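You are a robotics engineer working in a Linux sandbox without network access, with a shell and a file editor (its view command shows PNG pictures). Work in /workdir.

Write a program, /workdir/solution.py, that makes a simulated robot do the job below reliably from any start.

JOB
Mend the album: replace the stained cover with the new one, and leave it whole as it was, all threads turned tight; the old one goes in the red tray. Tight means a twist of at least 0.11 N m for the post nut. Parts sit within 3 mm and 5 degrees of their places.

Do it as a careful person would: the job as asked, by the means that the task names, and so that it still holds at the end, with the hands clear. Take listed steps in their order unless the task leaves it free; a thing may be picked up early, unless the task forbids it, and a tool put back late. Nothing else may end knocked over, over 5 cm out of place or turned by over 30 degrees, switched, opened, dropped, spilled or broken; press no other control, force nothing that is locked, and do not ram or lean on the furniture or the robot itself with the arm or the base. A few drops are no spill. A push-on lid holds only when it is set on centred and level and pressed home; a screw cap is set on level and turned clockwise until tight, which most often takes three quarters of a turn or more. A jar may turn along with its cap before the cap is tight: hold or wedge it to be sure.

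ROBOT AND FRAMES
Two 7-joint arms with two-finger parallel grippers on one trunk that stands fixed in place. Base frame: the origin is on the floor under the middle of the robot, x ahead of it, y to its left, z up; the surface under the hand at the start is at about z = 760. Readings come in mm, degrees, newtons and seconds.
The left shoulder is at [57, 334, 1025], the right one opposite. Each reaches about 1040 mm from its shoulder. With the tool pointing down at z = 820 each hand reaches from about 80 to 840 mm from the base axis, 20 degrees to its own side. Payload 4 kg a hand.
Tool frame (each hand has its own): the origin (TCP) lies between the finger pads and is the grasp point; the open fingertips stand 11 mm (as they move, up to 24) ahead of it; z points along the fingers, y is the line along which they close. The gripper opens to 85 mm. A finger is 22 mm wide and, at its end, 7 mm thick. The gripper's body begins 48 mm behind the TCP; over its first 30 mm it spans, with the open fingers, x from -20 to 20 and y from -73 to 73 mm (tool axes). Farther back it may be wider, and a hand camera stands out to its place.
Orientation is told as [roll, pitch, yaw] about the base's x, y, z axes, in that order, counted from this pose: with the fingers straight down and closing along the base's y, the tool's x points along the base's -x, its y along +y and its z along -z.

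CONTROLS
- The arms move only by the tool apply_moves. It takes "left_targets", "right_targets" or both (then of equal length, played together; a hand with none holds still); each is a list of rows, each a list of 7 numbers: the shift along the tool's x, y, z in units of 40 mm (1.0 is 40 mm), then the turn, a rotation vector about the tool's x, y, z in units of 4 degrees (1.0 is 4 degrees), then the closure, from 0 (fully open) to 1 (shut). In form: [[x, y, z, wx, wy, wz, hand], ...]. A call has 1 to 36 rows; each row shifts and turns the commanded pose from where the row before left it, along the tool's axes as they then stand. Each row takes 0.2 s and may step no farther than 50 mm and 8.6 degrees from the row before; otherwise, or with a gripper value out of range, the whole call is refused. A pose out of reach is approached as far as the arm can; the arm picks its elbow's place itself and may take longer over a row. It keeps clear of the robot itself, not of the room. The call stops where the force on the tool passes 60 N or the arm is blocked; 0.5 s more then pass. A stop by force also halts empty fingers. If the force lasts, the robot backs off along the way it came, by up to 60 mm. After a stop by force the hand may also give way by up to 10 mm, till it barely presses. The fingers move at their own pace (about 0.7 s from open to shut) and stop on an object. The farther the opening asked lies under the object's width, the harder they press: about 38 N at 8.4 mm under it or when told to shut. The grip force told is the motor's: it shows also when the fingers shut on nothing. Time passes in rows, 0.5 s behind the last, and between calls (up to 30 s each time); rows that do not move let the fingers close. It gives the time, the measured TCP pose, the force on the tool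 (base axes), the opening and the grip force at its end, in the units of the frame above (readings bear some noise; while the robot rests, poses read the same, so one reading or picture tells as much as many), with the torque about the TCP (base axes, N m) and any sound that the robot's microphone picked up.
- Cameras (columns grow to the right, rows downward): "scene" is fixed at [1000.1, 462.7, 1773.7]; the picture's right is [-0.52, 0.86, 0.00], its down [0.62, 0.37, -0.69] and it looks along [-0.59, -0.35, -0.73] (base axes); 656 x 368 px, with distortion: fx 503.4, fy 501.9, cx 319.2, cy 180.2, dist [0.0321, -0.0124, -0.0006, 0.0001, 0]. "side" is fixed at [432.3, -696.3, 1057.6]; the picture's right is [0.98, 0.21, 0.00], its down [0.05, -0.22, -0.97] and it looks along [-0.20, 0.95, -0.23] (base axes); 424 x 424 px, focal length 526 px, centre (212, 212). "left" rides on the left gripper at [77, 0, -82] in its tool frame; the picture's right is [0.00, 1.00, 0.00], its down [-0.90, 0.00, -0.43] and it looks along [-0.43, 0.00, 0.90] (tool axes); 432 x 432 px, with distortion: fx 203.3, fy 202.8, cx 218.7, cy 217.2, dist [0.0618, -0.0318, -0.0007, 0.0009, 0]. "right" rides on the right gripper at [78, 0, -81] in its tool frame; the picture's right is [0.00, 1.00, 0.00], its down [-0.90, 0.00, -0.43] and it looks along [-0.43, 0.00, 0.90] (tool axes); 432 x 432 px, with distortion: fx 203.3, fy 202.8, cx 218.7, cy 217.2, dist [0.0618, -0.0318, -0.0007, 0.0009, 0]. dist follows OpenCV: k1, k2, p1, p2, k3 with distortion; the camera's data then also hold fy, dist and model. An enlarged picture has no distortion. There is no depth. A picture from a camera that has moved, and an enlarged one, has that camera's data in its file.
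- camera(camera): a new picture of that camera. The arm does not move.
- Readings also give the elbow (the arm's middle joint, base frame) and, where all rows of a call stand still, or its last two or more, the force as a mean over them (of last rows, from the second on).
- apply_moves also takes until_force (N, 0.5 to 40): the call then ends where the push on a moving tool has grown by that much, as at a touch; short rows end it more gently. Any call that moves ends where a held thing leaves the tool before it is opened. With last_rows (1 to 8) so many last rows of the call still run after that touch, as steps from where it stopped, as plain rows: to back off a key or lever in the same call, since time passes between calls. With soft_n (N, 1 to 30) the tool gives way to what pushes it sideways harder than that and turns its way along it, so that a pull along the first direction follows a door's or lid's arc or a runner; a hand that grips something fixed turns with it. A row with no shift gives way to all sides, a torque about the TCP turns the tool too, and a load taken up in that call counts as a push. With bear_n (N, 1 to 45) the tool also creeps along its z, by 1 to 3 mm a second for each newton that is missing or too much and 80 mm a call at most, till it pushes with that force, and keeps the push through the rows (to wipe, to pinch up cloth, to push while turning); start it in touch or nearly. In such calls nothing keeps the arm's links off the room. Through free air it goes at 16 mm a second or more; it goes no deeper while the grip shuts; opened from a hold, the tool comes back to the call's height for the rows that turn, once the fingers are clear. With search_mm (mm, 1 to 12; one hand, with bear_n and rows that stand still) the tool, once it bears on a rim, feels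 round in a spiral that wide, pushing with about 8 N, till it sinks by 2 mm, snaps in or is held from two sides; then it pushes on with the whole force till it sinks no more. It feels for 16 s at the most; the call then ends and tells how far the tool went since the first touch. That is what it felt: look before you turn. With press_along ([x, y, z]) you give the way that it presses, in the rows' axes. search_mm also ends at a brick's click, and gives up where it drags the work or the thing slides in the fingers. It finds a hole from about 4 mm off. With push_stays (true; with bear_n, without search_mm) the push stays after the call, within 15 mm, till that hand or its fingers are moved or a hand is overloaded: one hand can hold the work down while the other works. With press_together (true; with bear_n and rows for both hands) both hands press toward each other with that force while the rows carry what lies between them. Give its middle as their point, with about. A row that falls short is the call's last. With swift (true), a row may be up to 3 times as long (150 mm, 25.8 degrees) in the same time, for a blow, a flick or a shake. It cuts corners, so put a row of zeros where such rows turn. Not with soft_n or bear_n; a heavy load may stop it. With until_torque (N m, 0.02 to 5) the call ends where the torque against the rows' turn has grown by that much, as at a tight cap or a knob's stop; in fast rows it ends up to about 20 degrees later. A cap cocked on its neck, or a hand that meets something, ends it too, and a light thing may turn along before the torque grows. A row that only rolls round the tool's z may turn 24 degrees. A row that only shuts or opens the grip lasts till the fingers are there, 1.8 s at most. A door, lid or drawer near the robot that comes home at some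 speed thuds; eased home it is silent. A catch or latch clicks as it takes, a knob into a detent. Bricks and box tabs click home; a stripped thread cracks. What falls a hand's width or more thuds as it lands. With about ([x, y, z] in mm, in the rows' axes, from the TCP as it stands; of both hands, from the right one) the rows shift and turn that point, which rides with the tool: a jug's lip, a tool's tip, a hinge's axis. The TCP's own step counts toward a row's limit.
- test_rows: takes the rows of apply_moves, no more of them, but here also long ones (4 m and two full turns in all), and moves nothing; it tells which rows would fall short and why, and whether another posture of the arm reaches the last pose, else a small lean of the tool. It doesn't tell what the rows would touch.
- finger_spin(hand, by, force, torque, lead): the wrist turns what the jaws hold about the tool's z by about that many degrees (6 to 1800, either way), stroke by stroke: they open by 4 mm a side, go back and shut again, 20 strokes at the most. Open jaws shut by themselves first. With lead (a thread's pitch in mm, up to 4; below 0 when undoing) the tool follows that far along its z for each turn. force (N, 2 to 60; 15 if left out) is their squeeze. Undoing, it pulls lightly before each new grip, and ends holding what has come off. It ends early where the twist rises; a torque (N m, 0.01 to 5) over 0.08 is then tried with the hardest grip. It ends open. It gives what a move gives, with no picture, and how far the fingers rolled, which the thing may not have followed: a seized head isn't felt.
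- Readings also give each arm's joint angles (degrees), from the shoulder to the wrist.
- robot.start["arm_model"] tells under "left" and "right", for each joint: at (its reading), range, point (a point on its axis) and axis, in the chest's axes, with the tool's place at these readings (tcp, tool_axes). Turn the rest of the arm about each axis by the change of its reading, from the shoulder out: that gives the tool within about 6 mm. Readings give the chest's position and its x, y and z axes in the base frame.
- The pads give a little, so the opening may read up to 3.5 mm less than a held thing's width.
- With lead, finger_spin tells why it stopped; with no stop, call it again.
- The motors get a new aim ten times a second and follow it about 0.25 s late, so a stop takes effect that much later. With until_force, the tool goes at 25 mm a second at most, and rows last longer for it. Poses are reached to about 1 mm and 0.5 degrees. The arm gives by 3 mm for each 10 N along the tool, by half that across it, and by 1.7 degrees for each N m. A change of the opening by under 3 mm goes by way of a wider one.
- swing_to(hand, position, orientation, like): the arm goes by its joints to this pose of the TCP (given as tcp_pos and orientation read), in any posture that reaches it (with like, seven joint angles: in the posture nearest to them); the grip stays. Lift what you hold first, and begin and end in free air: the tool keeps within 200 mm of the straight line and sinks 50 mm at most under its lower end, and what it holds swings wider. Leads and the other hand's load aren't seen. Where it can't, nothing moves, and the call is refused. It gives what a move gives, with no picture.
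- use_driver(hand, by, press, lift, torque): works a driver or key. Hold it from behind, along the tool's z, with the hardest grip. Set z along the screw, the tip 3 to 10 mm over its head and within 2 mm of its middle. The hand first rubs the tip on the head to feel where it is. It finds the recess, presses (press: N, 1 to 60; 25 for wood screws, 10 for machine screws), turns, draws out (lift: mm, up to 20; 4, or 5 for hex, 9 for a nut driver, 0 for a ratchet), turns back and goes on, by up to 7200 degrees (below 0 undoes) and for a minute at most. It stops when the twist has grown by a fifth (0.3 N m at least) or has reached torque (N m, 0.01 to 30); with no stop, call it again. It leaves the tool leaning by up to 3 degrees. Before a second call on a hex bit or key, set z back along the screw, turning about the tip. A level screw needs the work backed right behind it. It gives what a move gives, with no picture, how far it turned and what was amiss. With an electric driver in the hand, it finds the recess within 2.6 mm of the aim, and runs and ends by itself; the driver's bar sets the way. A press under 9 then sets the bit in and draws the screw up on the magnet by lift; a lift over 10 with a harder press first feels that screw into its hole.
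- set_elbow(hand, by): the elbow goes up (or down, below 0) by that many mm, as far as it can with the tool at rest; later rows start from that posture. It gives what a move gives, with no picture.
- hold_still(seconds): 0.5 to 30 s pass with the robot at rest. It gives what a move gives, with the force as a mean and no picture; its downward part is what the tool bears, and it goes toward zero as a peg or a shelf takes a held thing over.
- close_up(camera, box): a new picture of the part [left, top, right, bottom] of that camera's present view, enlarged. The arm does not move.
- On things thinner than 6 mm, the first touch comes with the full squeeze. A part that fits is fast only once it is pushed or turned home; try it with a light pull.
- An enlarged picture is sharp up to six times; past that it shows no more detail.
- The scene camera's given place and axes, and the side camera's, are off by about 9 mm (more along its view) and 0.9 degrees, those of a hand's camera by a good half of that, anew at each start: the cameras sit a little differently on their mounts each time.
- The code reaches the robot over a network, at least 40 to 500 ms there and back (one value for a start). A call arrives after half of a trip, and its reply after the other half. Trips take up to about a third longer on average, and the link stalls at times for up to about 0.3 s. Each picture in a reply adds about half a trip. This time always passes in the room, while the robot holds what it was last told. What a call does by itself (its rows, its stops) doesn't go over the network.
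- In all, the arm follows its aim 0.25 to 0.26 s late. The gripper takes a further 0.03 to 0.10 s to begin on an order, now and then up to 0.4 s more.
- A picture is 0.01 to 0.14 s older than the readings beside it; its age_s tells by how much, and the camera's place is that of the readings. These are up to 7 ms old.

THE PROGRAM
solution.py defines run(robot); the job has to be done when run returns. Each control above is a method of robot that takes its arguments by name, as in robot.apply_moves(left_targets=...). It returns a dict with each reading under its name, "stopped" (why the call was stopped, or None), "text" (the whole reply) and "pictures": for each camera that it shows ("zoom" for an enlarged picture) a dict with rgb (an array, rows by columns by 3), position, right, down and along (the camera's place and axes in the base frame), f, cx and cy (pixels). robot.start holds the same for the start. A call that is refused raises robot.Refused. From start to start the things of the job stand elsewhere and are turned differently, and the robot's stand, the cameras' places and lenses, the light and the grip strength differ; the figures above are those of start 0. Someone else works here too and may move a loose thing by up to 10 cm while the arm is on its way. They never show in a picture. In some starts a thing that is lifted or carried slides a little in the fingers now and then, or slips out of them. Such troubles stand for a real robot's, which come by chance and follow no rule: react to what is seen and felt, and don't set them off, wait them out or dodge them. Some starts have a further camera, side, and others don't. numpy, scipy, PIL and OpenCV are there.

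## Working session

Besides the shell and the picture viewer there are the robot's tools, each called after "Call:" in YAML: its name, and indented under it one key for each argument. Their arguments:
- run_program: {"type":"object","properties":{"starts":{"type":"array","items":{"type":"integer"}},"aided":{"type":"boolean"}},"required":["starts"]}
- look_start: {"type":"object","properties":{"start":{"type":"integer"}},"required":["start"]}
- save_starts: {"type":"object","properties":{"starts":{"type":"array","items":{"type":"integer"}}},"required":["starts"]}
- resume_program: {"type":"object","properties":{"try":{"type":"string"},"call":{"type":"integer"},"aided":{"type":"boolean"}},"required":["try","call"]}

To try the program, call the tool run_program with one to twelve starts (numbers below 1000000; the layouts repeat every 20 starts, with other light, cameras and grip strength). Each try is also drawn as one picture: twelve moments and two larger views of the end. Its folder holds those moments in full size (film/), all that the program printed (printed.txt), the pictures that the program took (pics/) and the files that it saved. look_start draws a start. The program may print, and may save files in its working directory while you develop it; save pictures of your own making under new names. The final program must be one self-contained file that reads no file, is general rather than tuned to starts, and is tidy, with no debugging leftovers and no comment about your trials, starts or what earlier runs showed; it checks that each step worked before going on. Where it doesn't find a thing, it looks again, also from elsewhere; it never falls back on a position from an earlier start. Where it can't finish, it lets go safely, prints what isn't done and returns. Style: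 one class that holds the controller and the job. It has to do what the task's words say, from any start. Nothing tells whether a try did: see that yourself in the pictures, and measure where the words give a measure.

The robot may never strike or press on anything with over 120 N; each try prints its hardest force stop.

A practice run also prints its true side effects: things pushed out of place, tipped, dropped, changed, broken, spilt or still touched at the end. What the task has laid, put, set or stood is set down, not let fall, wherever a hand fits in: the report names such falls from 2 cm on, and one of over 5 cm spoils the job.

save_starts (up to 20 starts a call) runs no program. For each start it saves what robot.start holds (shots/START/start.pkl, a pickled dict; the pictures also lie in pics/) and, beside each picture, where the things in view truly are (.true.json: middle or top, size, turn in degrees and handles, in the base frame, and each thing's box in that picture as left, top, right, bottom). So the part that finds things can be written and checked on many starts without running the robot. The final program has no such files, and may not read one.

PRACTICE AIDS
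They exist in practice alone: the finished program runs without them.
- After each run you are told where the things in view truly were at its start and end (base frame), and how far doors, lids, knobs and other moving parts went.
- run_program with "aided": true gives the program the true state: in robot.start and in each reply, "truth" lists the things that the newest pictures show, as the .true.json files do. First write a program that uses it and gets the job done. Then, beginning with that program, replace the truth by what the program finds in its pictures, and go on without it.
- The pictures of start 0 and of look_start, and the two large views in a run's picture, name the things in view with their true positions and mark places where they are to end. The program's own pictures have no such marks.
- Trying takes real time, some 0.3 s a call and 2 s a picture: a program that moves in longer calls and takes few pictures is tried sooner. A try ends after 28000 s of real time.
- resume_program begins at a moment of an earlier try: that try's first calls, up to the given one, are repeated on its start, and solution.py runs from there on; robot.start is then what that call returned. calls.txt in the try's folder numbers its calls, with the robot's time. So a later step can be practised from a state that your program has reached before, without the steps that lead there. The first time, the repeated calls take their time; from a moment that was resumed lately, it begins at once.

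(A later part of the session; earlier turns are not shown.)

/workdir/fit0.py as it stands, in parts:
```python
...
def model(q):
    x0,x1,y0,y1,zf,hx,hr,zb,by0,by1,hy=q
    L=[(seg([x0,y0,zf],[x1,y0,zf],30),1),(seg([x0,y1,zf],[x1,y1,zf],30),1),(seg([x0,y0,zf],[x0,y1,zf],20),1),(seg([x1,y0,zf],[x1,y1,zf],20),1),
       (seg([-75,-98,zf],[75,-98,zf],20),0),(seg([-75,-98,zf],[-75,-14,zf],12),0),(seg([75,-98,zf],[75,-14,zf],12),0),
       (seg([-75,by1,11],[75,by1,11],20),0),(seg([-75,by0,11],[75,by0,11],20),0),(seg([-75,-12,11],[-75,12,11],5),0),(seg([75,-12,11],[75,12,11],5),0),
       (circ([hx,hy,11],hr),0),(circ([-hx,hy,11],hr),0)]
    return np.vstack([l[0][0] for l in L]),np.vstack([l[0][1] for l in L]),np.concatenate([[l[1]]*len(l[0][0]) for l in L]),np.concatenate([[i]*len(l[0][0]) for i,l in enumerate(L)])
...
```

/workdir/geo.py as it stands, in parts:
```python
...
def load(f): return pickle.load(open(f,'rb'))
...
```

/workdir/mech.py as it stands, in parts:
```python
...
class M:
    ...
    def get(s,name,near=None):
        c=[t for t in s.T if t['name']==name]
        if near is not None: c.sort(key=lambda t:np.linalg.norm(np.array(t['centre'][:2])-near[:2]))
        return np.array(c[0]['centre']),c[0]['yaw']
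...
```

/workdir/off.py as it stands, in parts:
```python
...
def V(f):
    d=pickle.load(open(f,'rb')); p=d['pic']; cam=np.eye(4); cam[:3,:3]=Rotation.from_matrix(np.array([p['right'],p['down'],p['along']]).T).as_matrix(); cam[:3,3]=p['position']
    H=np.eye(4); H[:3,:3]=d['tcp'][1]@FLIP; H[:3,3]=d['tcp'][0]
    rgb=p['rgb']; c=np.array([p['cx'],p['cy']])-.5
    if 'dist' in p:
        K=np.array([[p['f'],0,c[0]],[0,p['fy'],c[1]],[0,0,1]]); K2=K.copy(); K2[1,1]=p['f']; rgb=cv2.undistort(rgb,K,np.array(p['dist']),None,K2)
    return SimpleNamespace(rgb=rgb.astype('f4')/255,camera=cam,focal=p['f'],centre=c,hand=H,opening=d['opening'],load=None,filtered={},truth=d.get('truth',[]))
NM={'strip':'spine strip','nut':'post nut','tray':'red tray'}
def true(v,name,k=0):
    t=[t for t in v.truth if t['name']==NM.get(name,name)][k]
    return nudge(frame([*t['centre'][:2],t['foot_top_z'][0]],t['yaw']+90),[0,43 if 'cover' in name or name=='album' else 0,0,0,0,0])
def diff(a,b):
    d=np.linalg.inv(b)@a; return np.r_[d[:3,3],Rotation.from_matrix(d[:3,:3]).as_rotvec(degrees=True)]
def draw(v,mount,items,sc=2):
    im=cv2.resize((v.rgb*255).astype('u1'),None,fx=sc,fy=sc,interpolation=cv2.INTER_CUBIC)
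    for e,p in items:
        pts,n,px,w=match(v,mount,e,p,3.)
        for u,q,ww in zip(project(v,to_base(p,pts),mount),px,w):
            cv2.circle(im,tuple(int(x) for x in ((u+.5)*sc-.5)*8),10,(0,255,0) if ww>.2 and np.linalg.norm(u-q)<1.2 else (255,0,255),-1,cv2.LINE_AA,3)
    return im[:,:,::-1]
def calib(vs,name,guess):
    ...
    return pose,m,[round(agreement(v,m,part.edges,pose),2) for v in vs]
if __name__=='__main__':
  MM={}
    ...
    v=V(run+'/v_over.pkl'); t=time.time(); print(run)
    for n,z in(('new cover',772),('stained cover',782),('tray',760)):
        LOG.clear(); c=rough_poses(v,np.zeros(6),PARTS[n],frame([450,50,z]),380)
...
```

View /workdir/t.png

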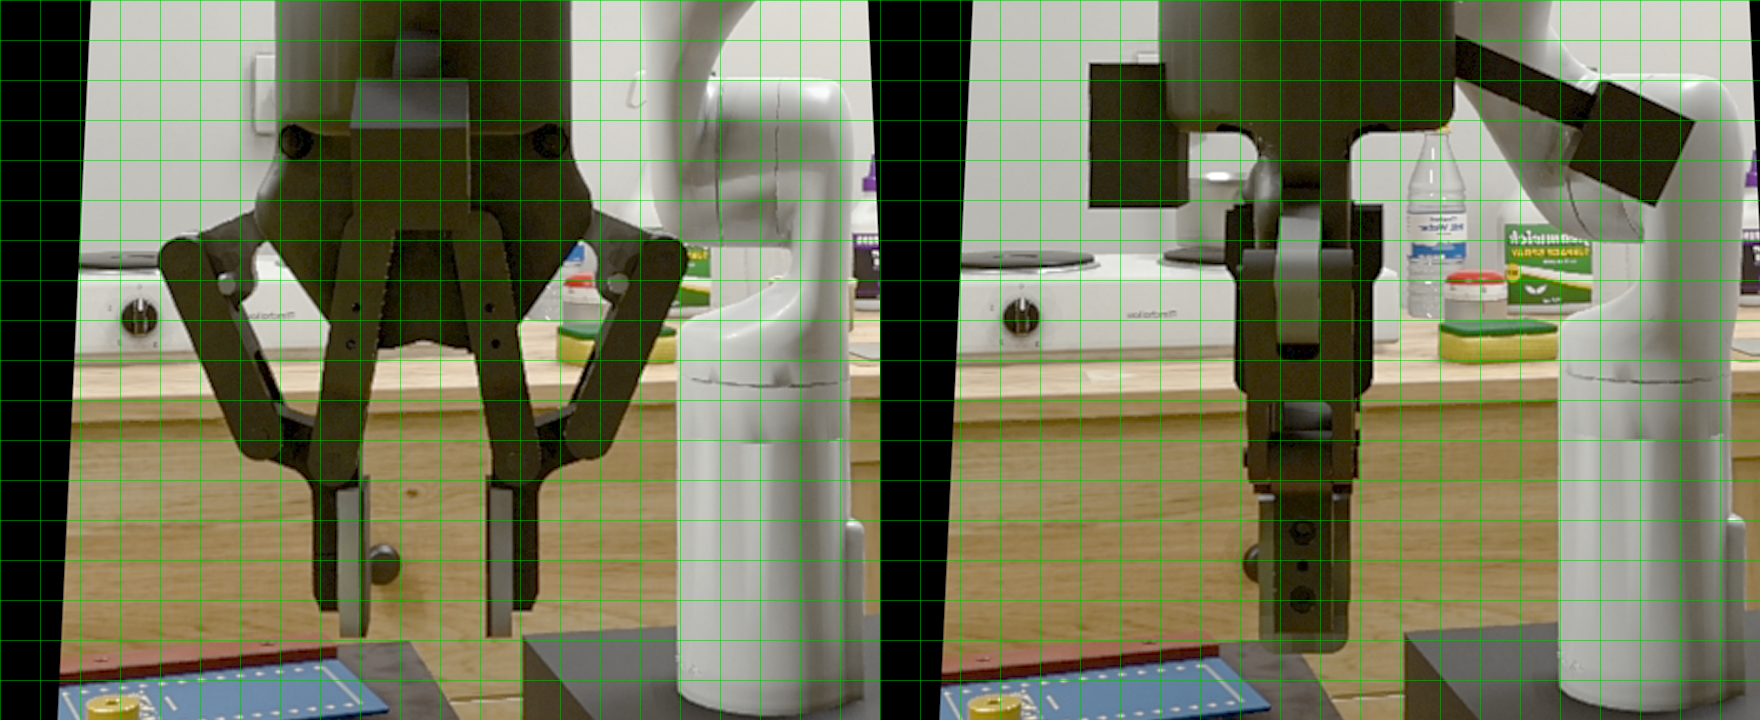

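```bash
cd /workdir
cat > t4.py <<'EOF'
from off import *
MM={}
for run in ['runs/013_start3']+sorted(glob.glob('runs/014*')):
    vs=[V(run+f'/v_cal{k}.pkl') for k in range(4)]; LOG.clear()
    p,m,q=calib(vs,'stained cover',true(vs[0],'stained cover')); MM[run]=m
    print(run,diff(p,true(vs[0],'stained cover'))[[0,1,5]],m,q)
MM['runs/007_start0']=pickle.load(open('m007.pkl','rb'))
pickle.dump(MM,open('mounts.pkl','wb'))
ims=[]
for run,f in [('runs/007_start0','oldtray'),('runs/007_start0','parked1'),('runs/007_start0','bare2'),('runs/014_start5','n_on'),('runs/014_start4','final2'),('runs/014_start6','cal1')]:
    v=V(run+f'/v_{f}.pkl')
    for t in v.truth:
        if t['name']=='post nut':
            u=project(v,np.array(t['centre'],float),MM[run]); r=20*v.focal/np.linalg.norm(v.camera[:3,3]-t['centre'])
            ims.append(cv2.warpAffine(v.rgb,np.array([[100/r,0,100-u[0]*100/r],[0,100/r,100-u[1]*100/r]]),(200,200),flags=cv2.INTER_CUBIC).clip(0,1)); print(f,t['tilt'],t['size'],t['foot_top_z'])
cv2.imwrite('t.png',(np.hstack(ims)[:,:,::-1]*255).astype('u1'))
EOF
python3 t4.py
```

```text
runs/013_start3 [ 0.37  0.36 -0.14] [-0.1   4.14 -5.8  -0.29 -0.78  0.2 ] [0.86, 0.79, 0.87, 0.77]
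runs/014_start2 [-0.13  0.29 -0.57] [ 2.26 -1.25 -5.42 -0.49  0.03  0.25] [0.84, 0.76, 0.82, 0.72]
runs/014_start4 [-0.14  0.5  -0.2 ] [ 2.1   2.79  2.51  0.1   0.12 -0.21] [0.87, 0.73, 0.84, 0.77]
runs/014_start5 [-0.52  0.04 -0.03] [ 0.59 -4.04 -1.7  -0.    0.1  -0.38] [0.83, 0.8, 0.84, 0.73]
runs/014_start6 [ 0.24  0.32 -0.34] [ 1.45 10.74  1.44  0.3   0.38 -0.33] [0.88, 0.76, 0.8, 0.76]
oldtray 180 [22.0, 21.0, 13.0] [764.0, 777.0]
oldtray 0 [22.0, 21.0, 13.0] [760.0, 773.0]
parked1 180 [22.0, 21.0, 13.0] [764.0, 777.0]
parked1 0 [22.0, 21.0, 13.0] [760.0, 773.0]
bare2 180 [22.0, 21.0, 13.0] [764.0, 777.0]
bare2 0 [22.0, 21.0, 13.0] [760.0, 773.0]
n_on 0 [22.0, 21.0, 13.0] [760.0, 773.0]
n_on 0 [22.0, 21.0, 13.0] [760.0, 773.0]
final2 0 [22.0, 21.0, 13.0] [799.0, 812.0]
final2 0 [22.0, 21.0, 13.0] [799.0, 812.0]
cal1 0 [22.0, 21.0, 13.0] [799.0, 812.0]
cal1 0 [22.0, 21.0, 13.0] [799.0, 812.0]
```

View /workdir/t.png

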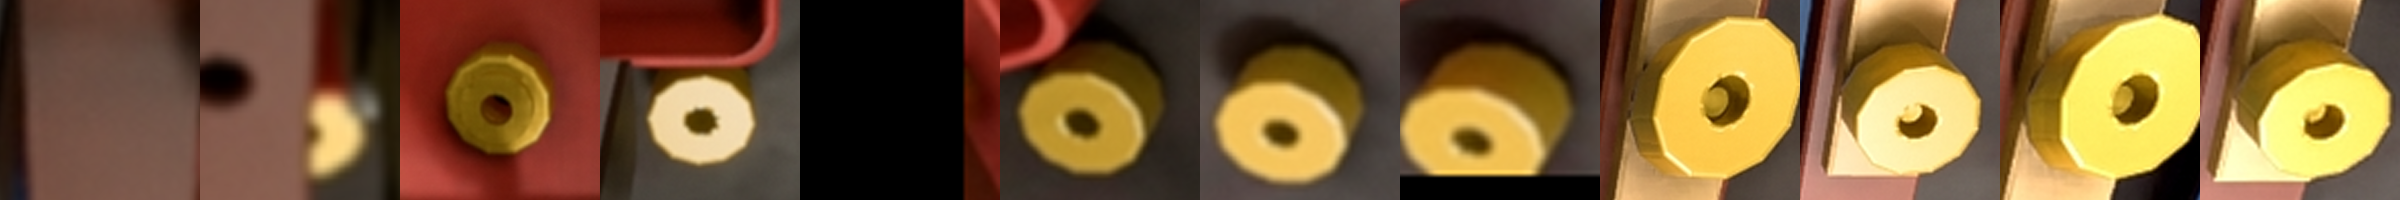

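```bash
cd /workdir && cp vis.py vis_old.py && python3 - <<'EOF'
s=open('vis.py').read()
a=s.index("def segment("); b=s.index("COVER_EDGES")
s=s[:a]+'''def segment(a, b, z, side=1, kind=STEP):
    """Edge samples as rows of point, tangent, the side (up or down) of their face, and kind."""
    a, b = np.array([*a, z], float), np.array([*b, z], float)
    length = np.linalg.norm(b - a)
    along = np.linspace(2.5, length - 2.5, max(5, int(length / 4)))
    return np.array([[*(a + (b - a) * s / length), *((b - a) / length), side, kind] for s in along])


def rectangle(x0, x1, y0, y1, z, side=1, kind=STEP):
    corners = [(x0, y0), (x1, y0), (x1, y1), (x0, y1), (x0, y0)]
    return np.vstack([segment(a, b, z, side, kind) for a, b in zip(corners, corners[1:])])


def ring(x, radius, z, count=16, side=1, kind=STEP):
    turns = np.arange(count) * 2 * np.pi / count
    return np.array([[x + radius * c, radius * s, z, -s, c, 0, side, kind]
                     for c, s in zip(np.cos(turns), np.sin(turns))])


def flanks(x, radius, z0, z1):
    """The two outlines of an upright cylinder; in place of a side they carry their radius."""
    return np.array([[x, 0, z, 0, 0, 1, r, FLANK] for z in np.linspace(z0, z1, 8) for r in (-radius, radius)])


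def post(x, foot):
    """A post that shows from the height foot upward."""
    return np.vstack([flanks(x, 2.5, foot + 2.5, POST_TOP - 1), ring(x, 1.9, POST_TOP, kind=RIM)])


'''+s[b:]
s=s.replace("STEP, LINE, FLANK = range(3)        # an edge of a face, a printed line, the side of a post","STEP, RIM, LINE, FLANK = range(4)   # the edge of a block, of a hole, a printed line, a round side")
s=s.replace("rectangle(-62, 62, -9, 9, 6, drop=6)","rectangle(-62, 62, -9, 9, 6)").replace("48, drop=13)","48)")
a=s.index("def visible_edges("); b=s.index("def edge_strength(")
s=s[:a]+'''def facing_edges(view, mount, edges, pose):
    """The edge samples that face the camera, with the flanks moved out to the outline."""
    points, tangents, side, kind = edges[:, :3], edges[:, 3:6], edges[:, 6], edges[:, 7]
    to_eye = to_base(np.linalg.inv(pose), nudge(view.camera, mount)[:3, 3]) - points
    to_eye /= np.linalg.norm(to_eye, axis=1, keepdims=True)
    sideways = np.cross(tangents, to_eye)
    aslant = np.linalg.norm(sideways, axis=1) + 1e-9
    moved = edges.copy()
    moved[:, :3] += sideways * ((kind == FLANK) * side / aslant)[:, None]
    return moved[np.where(kind == FLANK, aslant > 0.25,
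                          (side * to_eye[:, 2] > 0.15) | (kind == STEP) & (sideways[:, 2] < -0.15))]


def visible_edges(view, mount, edges, pose):
    """The model's edges that this view shows: points in the part, picture normals, kinds."""
    edges = facing_edges(view, mount, edges, pose)
    edges = edges[in_sight(view, to_base(pose, edges[:, :3]), mount)]
    along = (project(view, to_base(pose, edges[:, :3] + 0.1 * edges[:, 3:6]), mount)
             - project(view, to_base(pose, edges[:, :3]), mount))
    normals = along[:, ::-1] * [1, -1] / (np.linalg.norm(along, axis=1, keepdims=True) + 1e-9)
    return edges[:, :3], normals, edges[:, 7]


'''+s[b:]
s=s.replace("if len(points) < 0.25 * len(edges):","if len(points) < 0.3 * len(facing_edges(view, mount, edges, pose)):")
open('vis.py','w').write(s)
EOF
cat > dims.py <<'EOF'
from off import *
import sys
MM=pickle.load(open('mounts.pkl','rb')); RUNS=[r for r in MM if '007' not in r]
import os
def near(v,n,p):
    c=[t for t in v.truth if t['name']==NM.get(n,n)]; return true(v,n,int(np.argmin([np.linalg.norm(np.array(t['centre'][:2])-p) for t in c])))
def bundle(model,p0,groups,axes,names,first=None):
    p=np.array(p0,float)
    for g in groups: g[2]=fit(g[0],g[1],model(p),g[2],axes,first or [{X:2,Y:2}])[0]
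    for w in(6.,4.,3.,2.,2.):
        E=model(p); E0=E.copy(); D=[]
        for g in groups:
            for v in g[0]:
                Ei=np.c_[E,np.arange(len(E))]; f=facing_edges(v,g[1],Ei,g[2]); f=f[in_sight(v,to_base(g[2],f[:,:3]),g[1])]
                pts,n,px,wt=match(v,g[1],E,g[2],w)
                if len(pts): D.append((groups.index(g) if False else [id(x) for x in groups].index(id(g)),v,f[:,8].astype(int),pts-E[f[:,8].astype(int),:3],n,px,wt))
        def res(x):
            E=model(x[:len(p)]); out=[(x[:len(p)]-p0)*.1]
            for k,v,i,o,n,px,wt in D:
                c=np.zeros(6); c[axes]=x[len(p)+k*len(axes):][:len(axes)]
                out.append(((project(v,to_base(nudge(groups[k][2],c),E[i,:3]+o),groups[k][1])-px)*n).sum(1)*wt)
            return np.concatenate(out)
        x=least_squares(res,np.r_[p,np.zeros(len(groups)*len(axes))],loss='cauchy',f_scale=.5,max_nfev=8).x; 
        for k,g in enumerate(groups):
            c=np.zeros(6); c[axes]=x[len(p)+k*len(axes):][:len(axes)]; g[2]=nudge(g[2],c)
        p=x[:len(p)]
    print(dict(zip(names.split(),p.round(2).tolist())))
    print('  agree',np.array([agreement(v,g[1],model(p),g[2]) for g in groups for v in g[0]]))
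    if 1: print('  single-view offsets',np.array([diff(fit([v],g[1],model(p),g[2],axes)[0],g[2])[:2] for g in groups for v in g[0]]).std(0))
    return p
def G(sets,name):
    out=[]
    for r in RUNS:
        for fs in sets:
            if not os.path.exists(r+f'/v_{fs[-1]}.pkl'): continue
            vs=[V(r+f'/v_{f}.pkl') for f in fs]; out.append([vs,MM[r],near(vs[-1],name,vs[-1].hand[:2,3])])
    return out
def seg(a,b,z,n,side=1,kind=STEP):
    a,b=np.array([*a,z],float),np.array([*b,z],float); L=np.linalg.norm(b-a)
    return np.array([[*(a+(b-a)*s/L),*((b-a)/L),side,kind] for s in np.linspace(2.5,L-2.5,n)])
def rect(x0,x1,y0,y1,z,n,m,side=1,kind=STEP): return np.vstack([seg((x0,y0),(x1,y0),z,n,side,kind),seg((x1,y0),(x1,y1),z,m,side,kind),seg((x1,y1),(x0,y1),z,n,side,kind),seg((x0,y1),(x0,y0),z,m,side,kind)])
if __name__=='__main__':
    bundle(lambda p:np.vstack([ring(0,p[0],p[1],48),ring(0,p[0],p[2],48,-1),ring(0,p[3],p[4],16,kind=RIM)]),[10.85,12.6,3,3.1,13],G([('u0top','u0pre'),('u1top','u1pre'),('r0top','r0pre'),('r1top','r1pre')],'nut'),[X,Y],'R ztop zfoot bore zbore')
    bundle(lambda p:np.vstack([rect(-p[0],p[0],-p[1],p[1],p[2],24,5),ring(-p[5],p[3],p[4],kind=RIM),ring(p[5],p[3],p[4],kind=RIM)]),[62,9,5.5,3.7,6,42],G([('t_view','t_pre')],'strip'),[X,Y,YAW],'L W z hole zh px')
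    bundle(lambda p:np.vstack([rect(-p[0],p[0],p[1],p[2],p[3],28,14,kind=LINE),rect(-p[4],p[4],-p[5],p[5],p[6],30,5),seg((-p[4],-12),(-p[4],p[7]),p[8],18),seg((-p[4],p[7]),(p[4],p[7]),p[8],30),seg((p[4],p[7]),(p[4],-12),p[8],18),ring(-42,p[9],p[10],kind=RIM),ring(42,p[9],p[10],kind=RIM)]),[64.2,-87.6,-23.5,4,75,12,11,-98,4,3.7,11],G([('n_view','n_pre')],'new cover'),[X,Y,YAW],'fx fy0 fy1 fz L W zb y0 zc hole zh')
    g=[]
    for r in RUNS[1:]:
        vs=[V(r+f'/v_{f}.pkl') for f in('bare','n_hold')]; vs[1].load=(frame([0,0,-28.5]),PARTS['new cover']); g.append([vs,MM[r],true(vs[0],'album')])
    bundle(lambda p:np.vstack([rect(-p[0],p[0],p[1],p[2],p[3],30,20)]+[np.vstack([flanks(x,2.5,25,46),ring(x,p[4],p[5],kind=RIM)]) for x in(-p[6],p[6])]),[72,-96,10,22,1.9,48,42],g,[X,Y,YAW],'L y0 y1 z r ztop px')
    g=[]
    for r in RUNS[1:]:
        for k in(0,1):
            vs=[V(r+f'/v_r{k}{f}.pkl') for f in('post','post2')]; g.append([vs,MM[r],nudge(true(vs[0],'album'),[84*k-42,0,0,0,0,0])])
    bundle(lambda p:np.vstack([flanks(0,2.5,42,47),ring(0,p[0],p[1],kind=RIM),ring(0,p[2],p[3],kind=RIM)]),[1.9,48,2.5,47.4],g,[X,Y],'r ztop r2 z2')
    cv2.imwrite('t.png',np.vstack([np.hstack([draw(x[0][j],x[1],[(np.vstack([flanks(0,2.5,42,47),ring(0,1.9,48,kind=RIM)]),x[2])],1)[100:330,100:330] for x in g]) for j in(0,1)]))
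    bundle(lambda p:np.vstack([seg((-82,-p[1]),(82,-p[1]),p[2],30),seg((p[0],-62),(p[0],62),p[2],25),seg((82,p[1]),(-82,p[1]),p[2],30),seg((-p[0],62),(-p[0],-62),p[2],25)]),[98,78,22],G([('over','intray')],'tray'),[X,Y,YAW],'L W z')
EOF
time python3 dims.py
```

```text
{'R': 10.73, 'ztop': 14.04, 'zfoot': 4.01, 'bore': 3.35, 'zbore': 14.07}
  agree [0.8  0.94 0.88 0.86 0.86 0.87 0.88 0.83 0.94 0.93 0.86 0.91 0.81 0.91 0.77 0.65 0.88 0.94 0.94 0.93 0.89 0.54 0.84 0.89 0.95 0.89 0.95 0.94 0.77 0.81 0.67 0.91 0.91 0.91 0.89 0.87]
  single-view offsets [0.14 0.12]
{'L': 61.98, 'W': 8.99, 'z': 6.49, 'hole': 3.43, 'zh': 6.17, 'px': 41.96}
  agree [1.   0.93 1.   0.97 1.   0.93 1.   1.  ]
  single-view offsets [0.14 0.1 ]
{'fx': 64.36, 'fy0': -87.21, 'fy1': -23.16, 'fz': 3.93, 'L': 74.9, 'W': 12.1, 'zb': 11.53, 'y0': -97.43, 'zc': 3.84, 'hole': 4.1, 'zh': 12.13}
  agree [0.96 0.79 0.97 0.82 0.93 0.87 0.95 0.89 0.97 0.88]
  single-view offsets [0.11 0.04]
{'L': 71.04, 'y0': -93.84, 'y1': 10.39, 'z': 22.94, 'r': 2.08, 'ztop': 50.17, 'px': 41.71}
  agree [0.92 0.72 0.84 0.74 0.87 0.82 0.84 0.73]
  single-view offsets [0.09 0.08]
{'r': 2.48, 'ztop': 47.99, 'r2': 2.48, 'z2': 47.96}
  agree [0.69 0.77 0.69 0.73 0.69 0.83 0.62 0.6  0.75 0.73 0.75 0.83 0.69 0.73 0.62 0.73]
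  single-view offsets [0.08 0.06]
{'L': 97.9, 'W': 74.9, 'z': 22.36}
  agree [0.56 0.87 0.66 0.93 0.49 1.   0.63 0.43 0.64 1.  ]
  single-view offsets [1.07 0.93]
real	0m45.318s
user	0m50.979s
sys	0m1.914s
```

View /workdir/t.png

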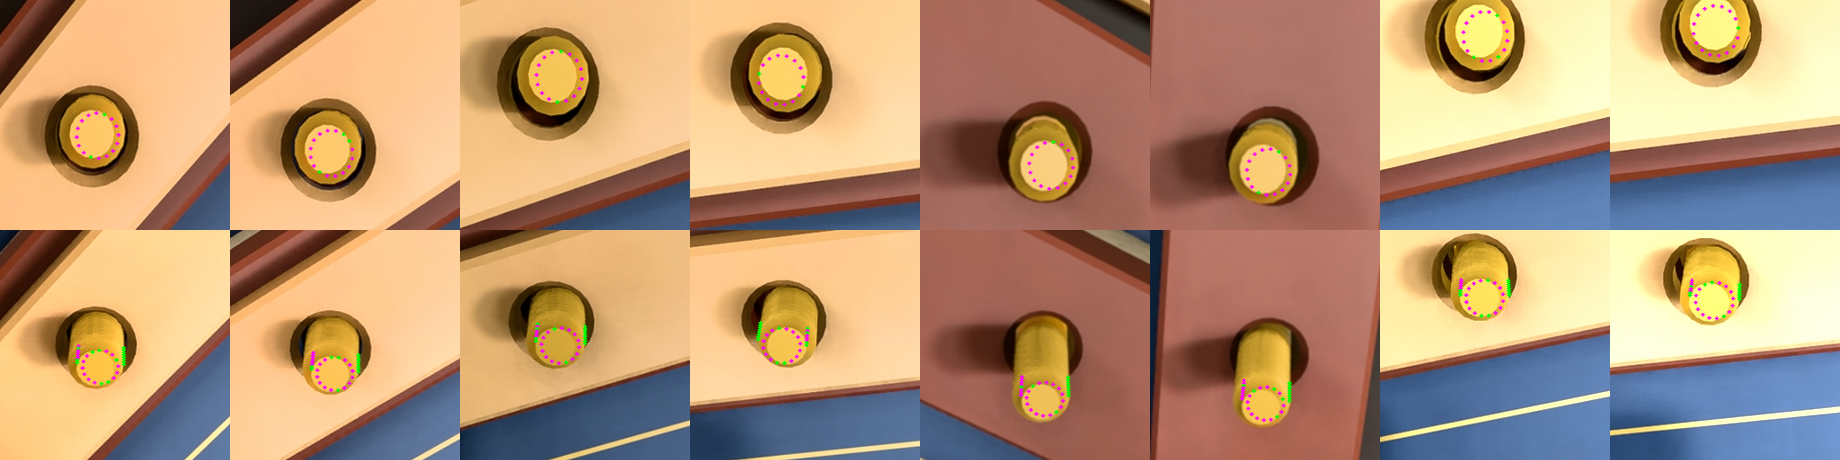

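```bash
cd /workdir && python3 - <<'EOF'
s=open('vis.py').read()
a=s.index("COVER_EDGES = "); b=s.index("# Patches")
s=s[:a]+'''COVER_EDGES = np.vstack([
    rectangle(-64.3, 64.3, -87.3, -23.25, 3, kind=LINE), segment((-75, -12), (-75, -97.6), 3),
    segment((-75, -97.6), (75, -97.6), 3), segment((75, -97.6), (75, -12), 3),
    segment((75, -12), (75, 12), 10.7), segment((75, 12), (-75, 12), 10.7), segment((-75, 12), (-75, -12), 10.7)])

'''+s[b:]
s=s.replace("ring(x, 1.9, POST_TOP, kind=RIM)])","ring(x, 1.55, POST_TOP, kind=RIM),\n                      ring(x, 2.5, POST_TOP - 1, kind=RIM)])")
open('vis.py','w').write(s)
s=open('dims.py').read()
s=s.replace("[1.9,48,2.5,47.4]","[1.55,48,2.5,47]").replace("[72,-96,10,22,1.9,48,42]","[71,-94,10,22,1.55,48,42]").replace("[64.2,-87.6,-23.5,4,75,12,11,-98,4,3.7,11]","[64.3,-87.3,-23.25,3,75,12,11,-97.6,3,4,11]")
s=s[:s.index("    bundle(lambda p:np.vstack([seg((-82")]
s=s.replace("""    cv2.imwrite('t.png',np.vstack([np.hstack([draw(x[0][j]""","""    if 0: cv2.imwrite('t.png',np.vstack([np.hstack([draw(x[0][j]""")
open('dims.py','w').write(s)
EOF
python3 t4.py | head -5; python3 dims.py
```

```text
runs/013_start3 [ 0.4   0.11 -0.18] [ 0.03  3.3  -4.87 -0.39 -0.81  0.22] [0.96, 0.85, 0.96, 0.85]
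runs/014_start2 [-0.14  0.03 -0.58] [ 2.35 -1.92 -4.52 -0.55  0.    0.28] [0.96, 0.84, 0.96, 0.85]
runs/014_start4 [-0.07  0.27 -0.28] [ 2.31  1.75  3.44 -0.04  0.04 -0.17] [0.94, 0.83, 0.96, 0.87]
runs/014_start5 [-0.48 -0.2  -0.07] [ 0.72 -4.85 -0.79 -0.1   0.06 -0.36] [0.96, 0.84, 0.96, 0.84]
runs/014_start6 [ 0.27  0.07 -0.39] [ 1.55  9.92  2.35  0.2   0.34 -0.3 ] [0.92, 0.85, 0.9, 0.87]
{'R': 10.73, 'ztop': 12.89, 'zfoot': 2.89, 'bore': 3.36, 'zbore': 12.94}
  agree [0.73 0.93 0.89 0.85 0.86 0.89 0.75 0.88 0.94 0.9  0.95 0.82 0.88 0.91 0.78 0.66 0.95 0.84 0.91 0.91 0.89 0.61 0.88 0.9  0.98 0.85 0.95 0.93 0.67 0.91 0.73 0.67 0.92 0.93 0.88 0.89]
  single-view offsets [0.15 0.13]
{'L': 62.11, 'W': 9.0, 'z': 5.17, 'hole': 3.44, 'zh': 4.91, 'px': 42.04}
  agree [1.   0.93 1.   0.98 1.   0.92 1.   1.  ]
  single-view offsets [0.14 0.1 ]
{'fx': 64.46, 'fy0': -87.33, 'fy1': -23.2, 'fz': 2.63, 'L': 75.01, 'W': 12.12, 'zb': 10.22, 'y0': -97.61, 'zc': 2.45, 'hole': 4.17, 'zh': 10.96}
  agree [0.97 0.78 0.96 0.89 0.93 0.89 0.95 0.89 0.96 0.89]
  single-view offsets [0.1  0.06]
{'L': 71.01, 'y0': -93.82, 'y1': 10.36, 'z': 21.87, 'r': 2.09, 'ztop': 48.98, 'px': 41.75}
  agree [0.92 0.7  0.85 0.76 0.87 0.79 0.83 0.73]
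  single-view offsets [0.08 0.08]
{'r': 1.51, 'ztop': 48.99, 'r2': 2.49, 'z2': 47.06}
  agree [0.53 0.65 0.56 0.69 0.5  0.69 0.5  0.58 0.59 0.62 0.53 0.69 0.47 0.65 0.47 0.65]
  single-view offsets [0.07 0.1 ]
```

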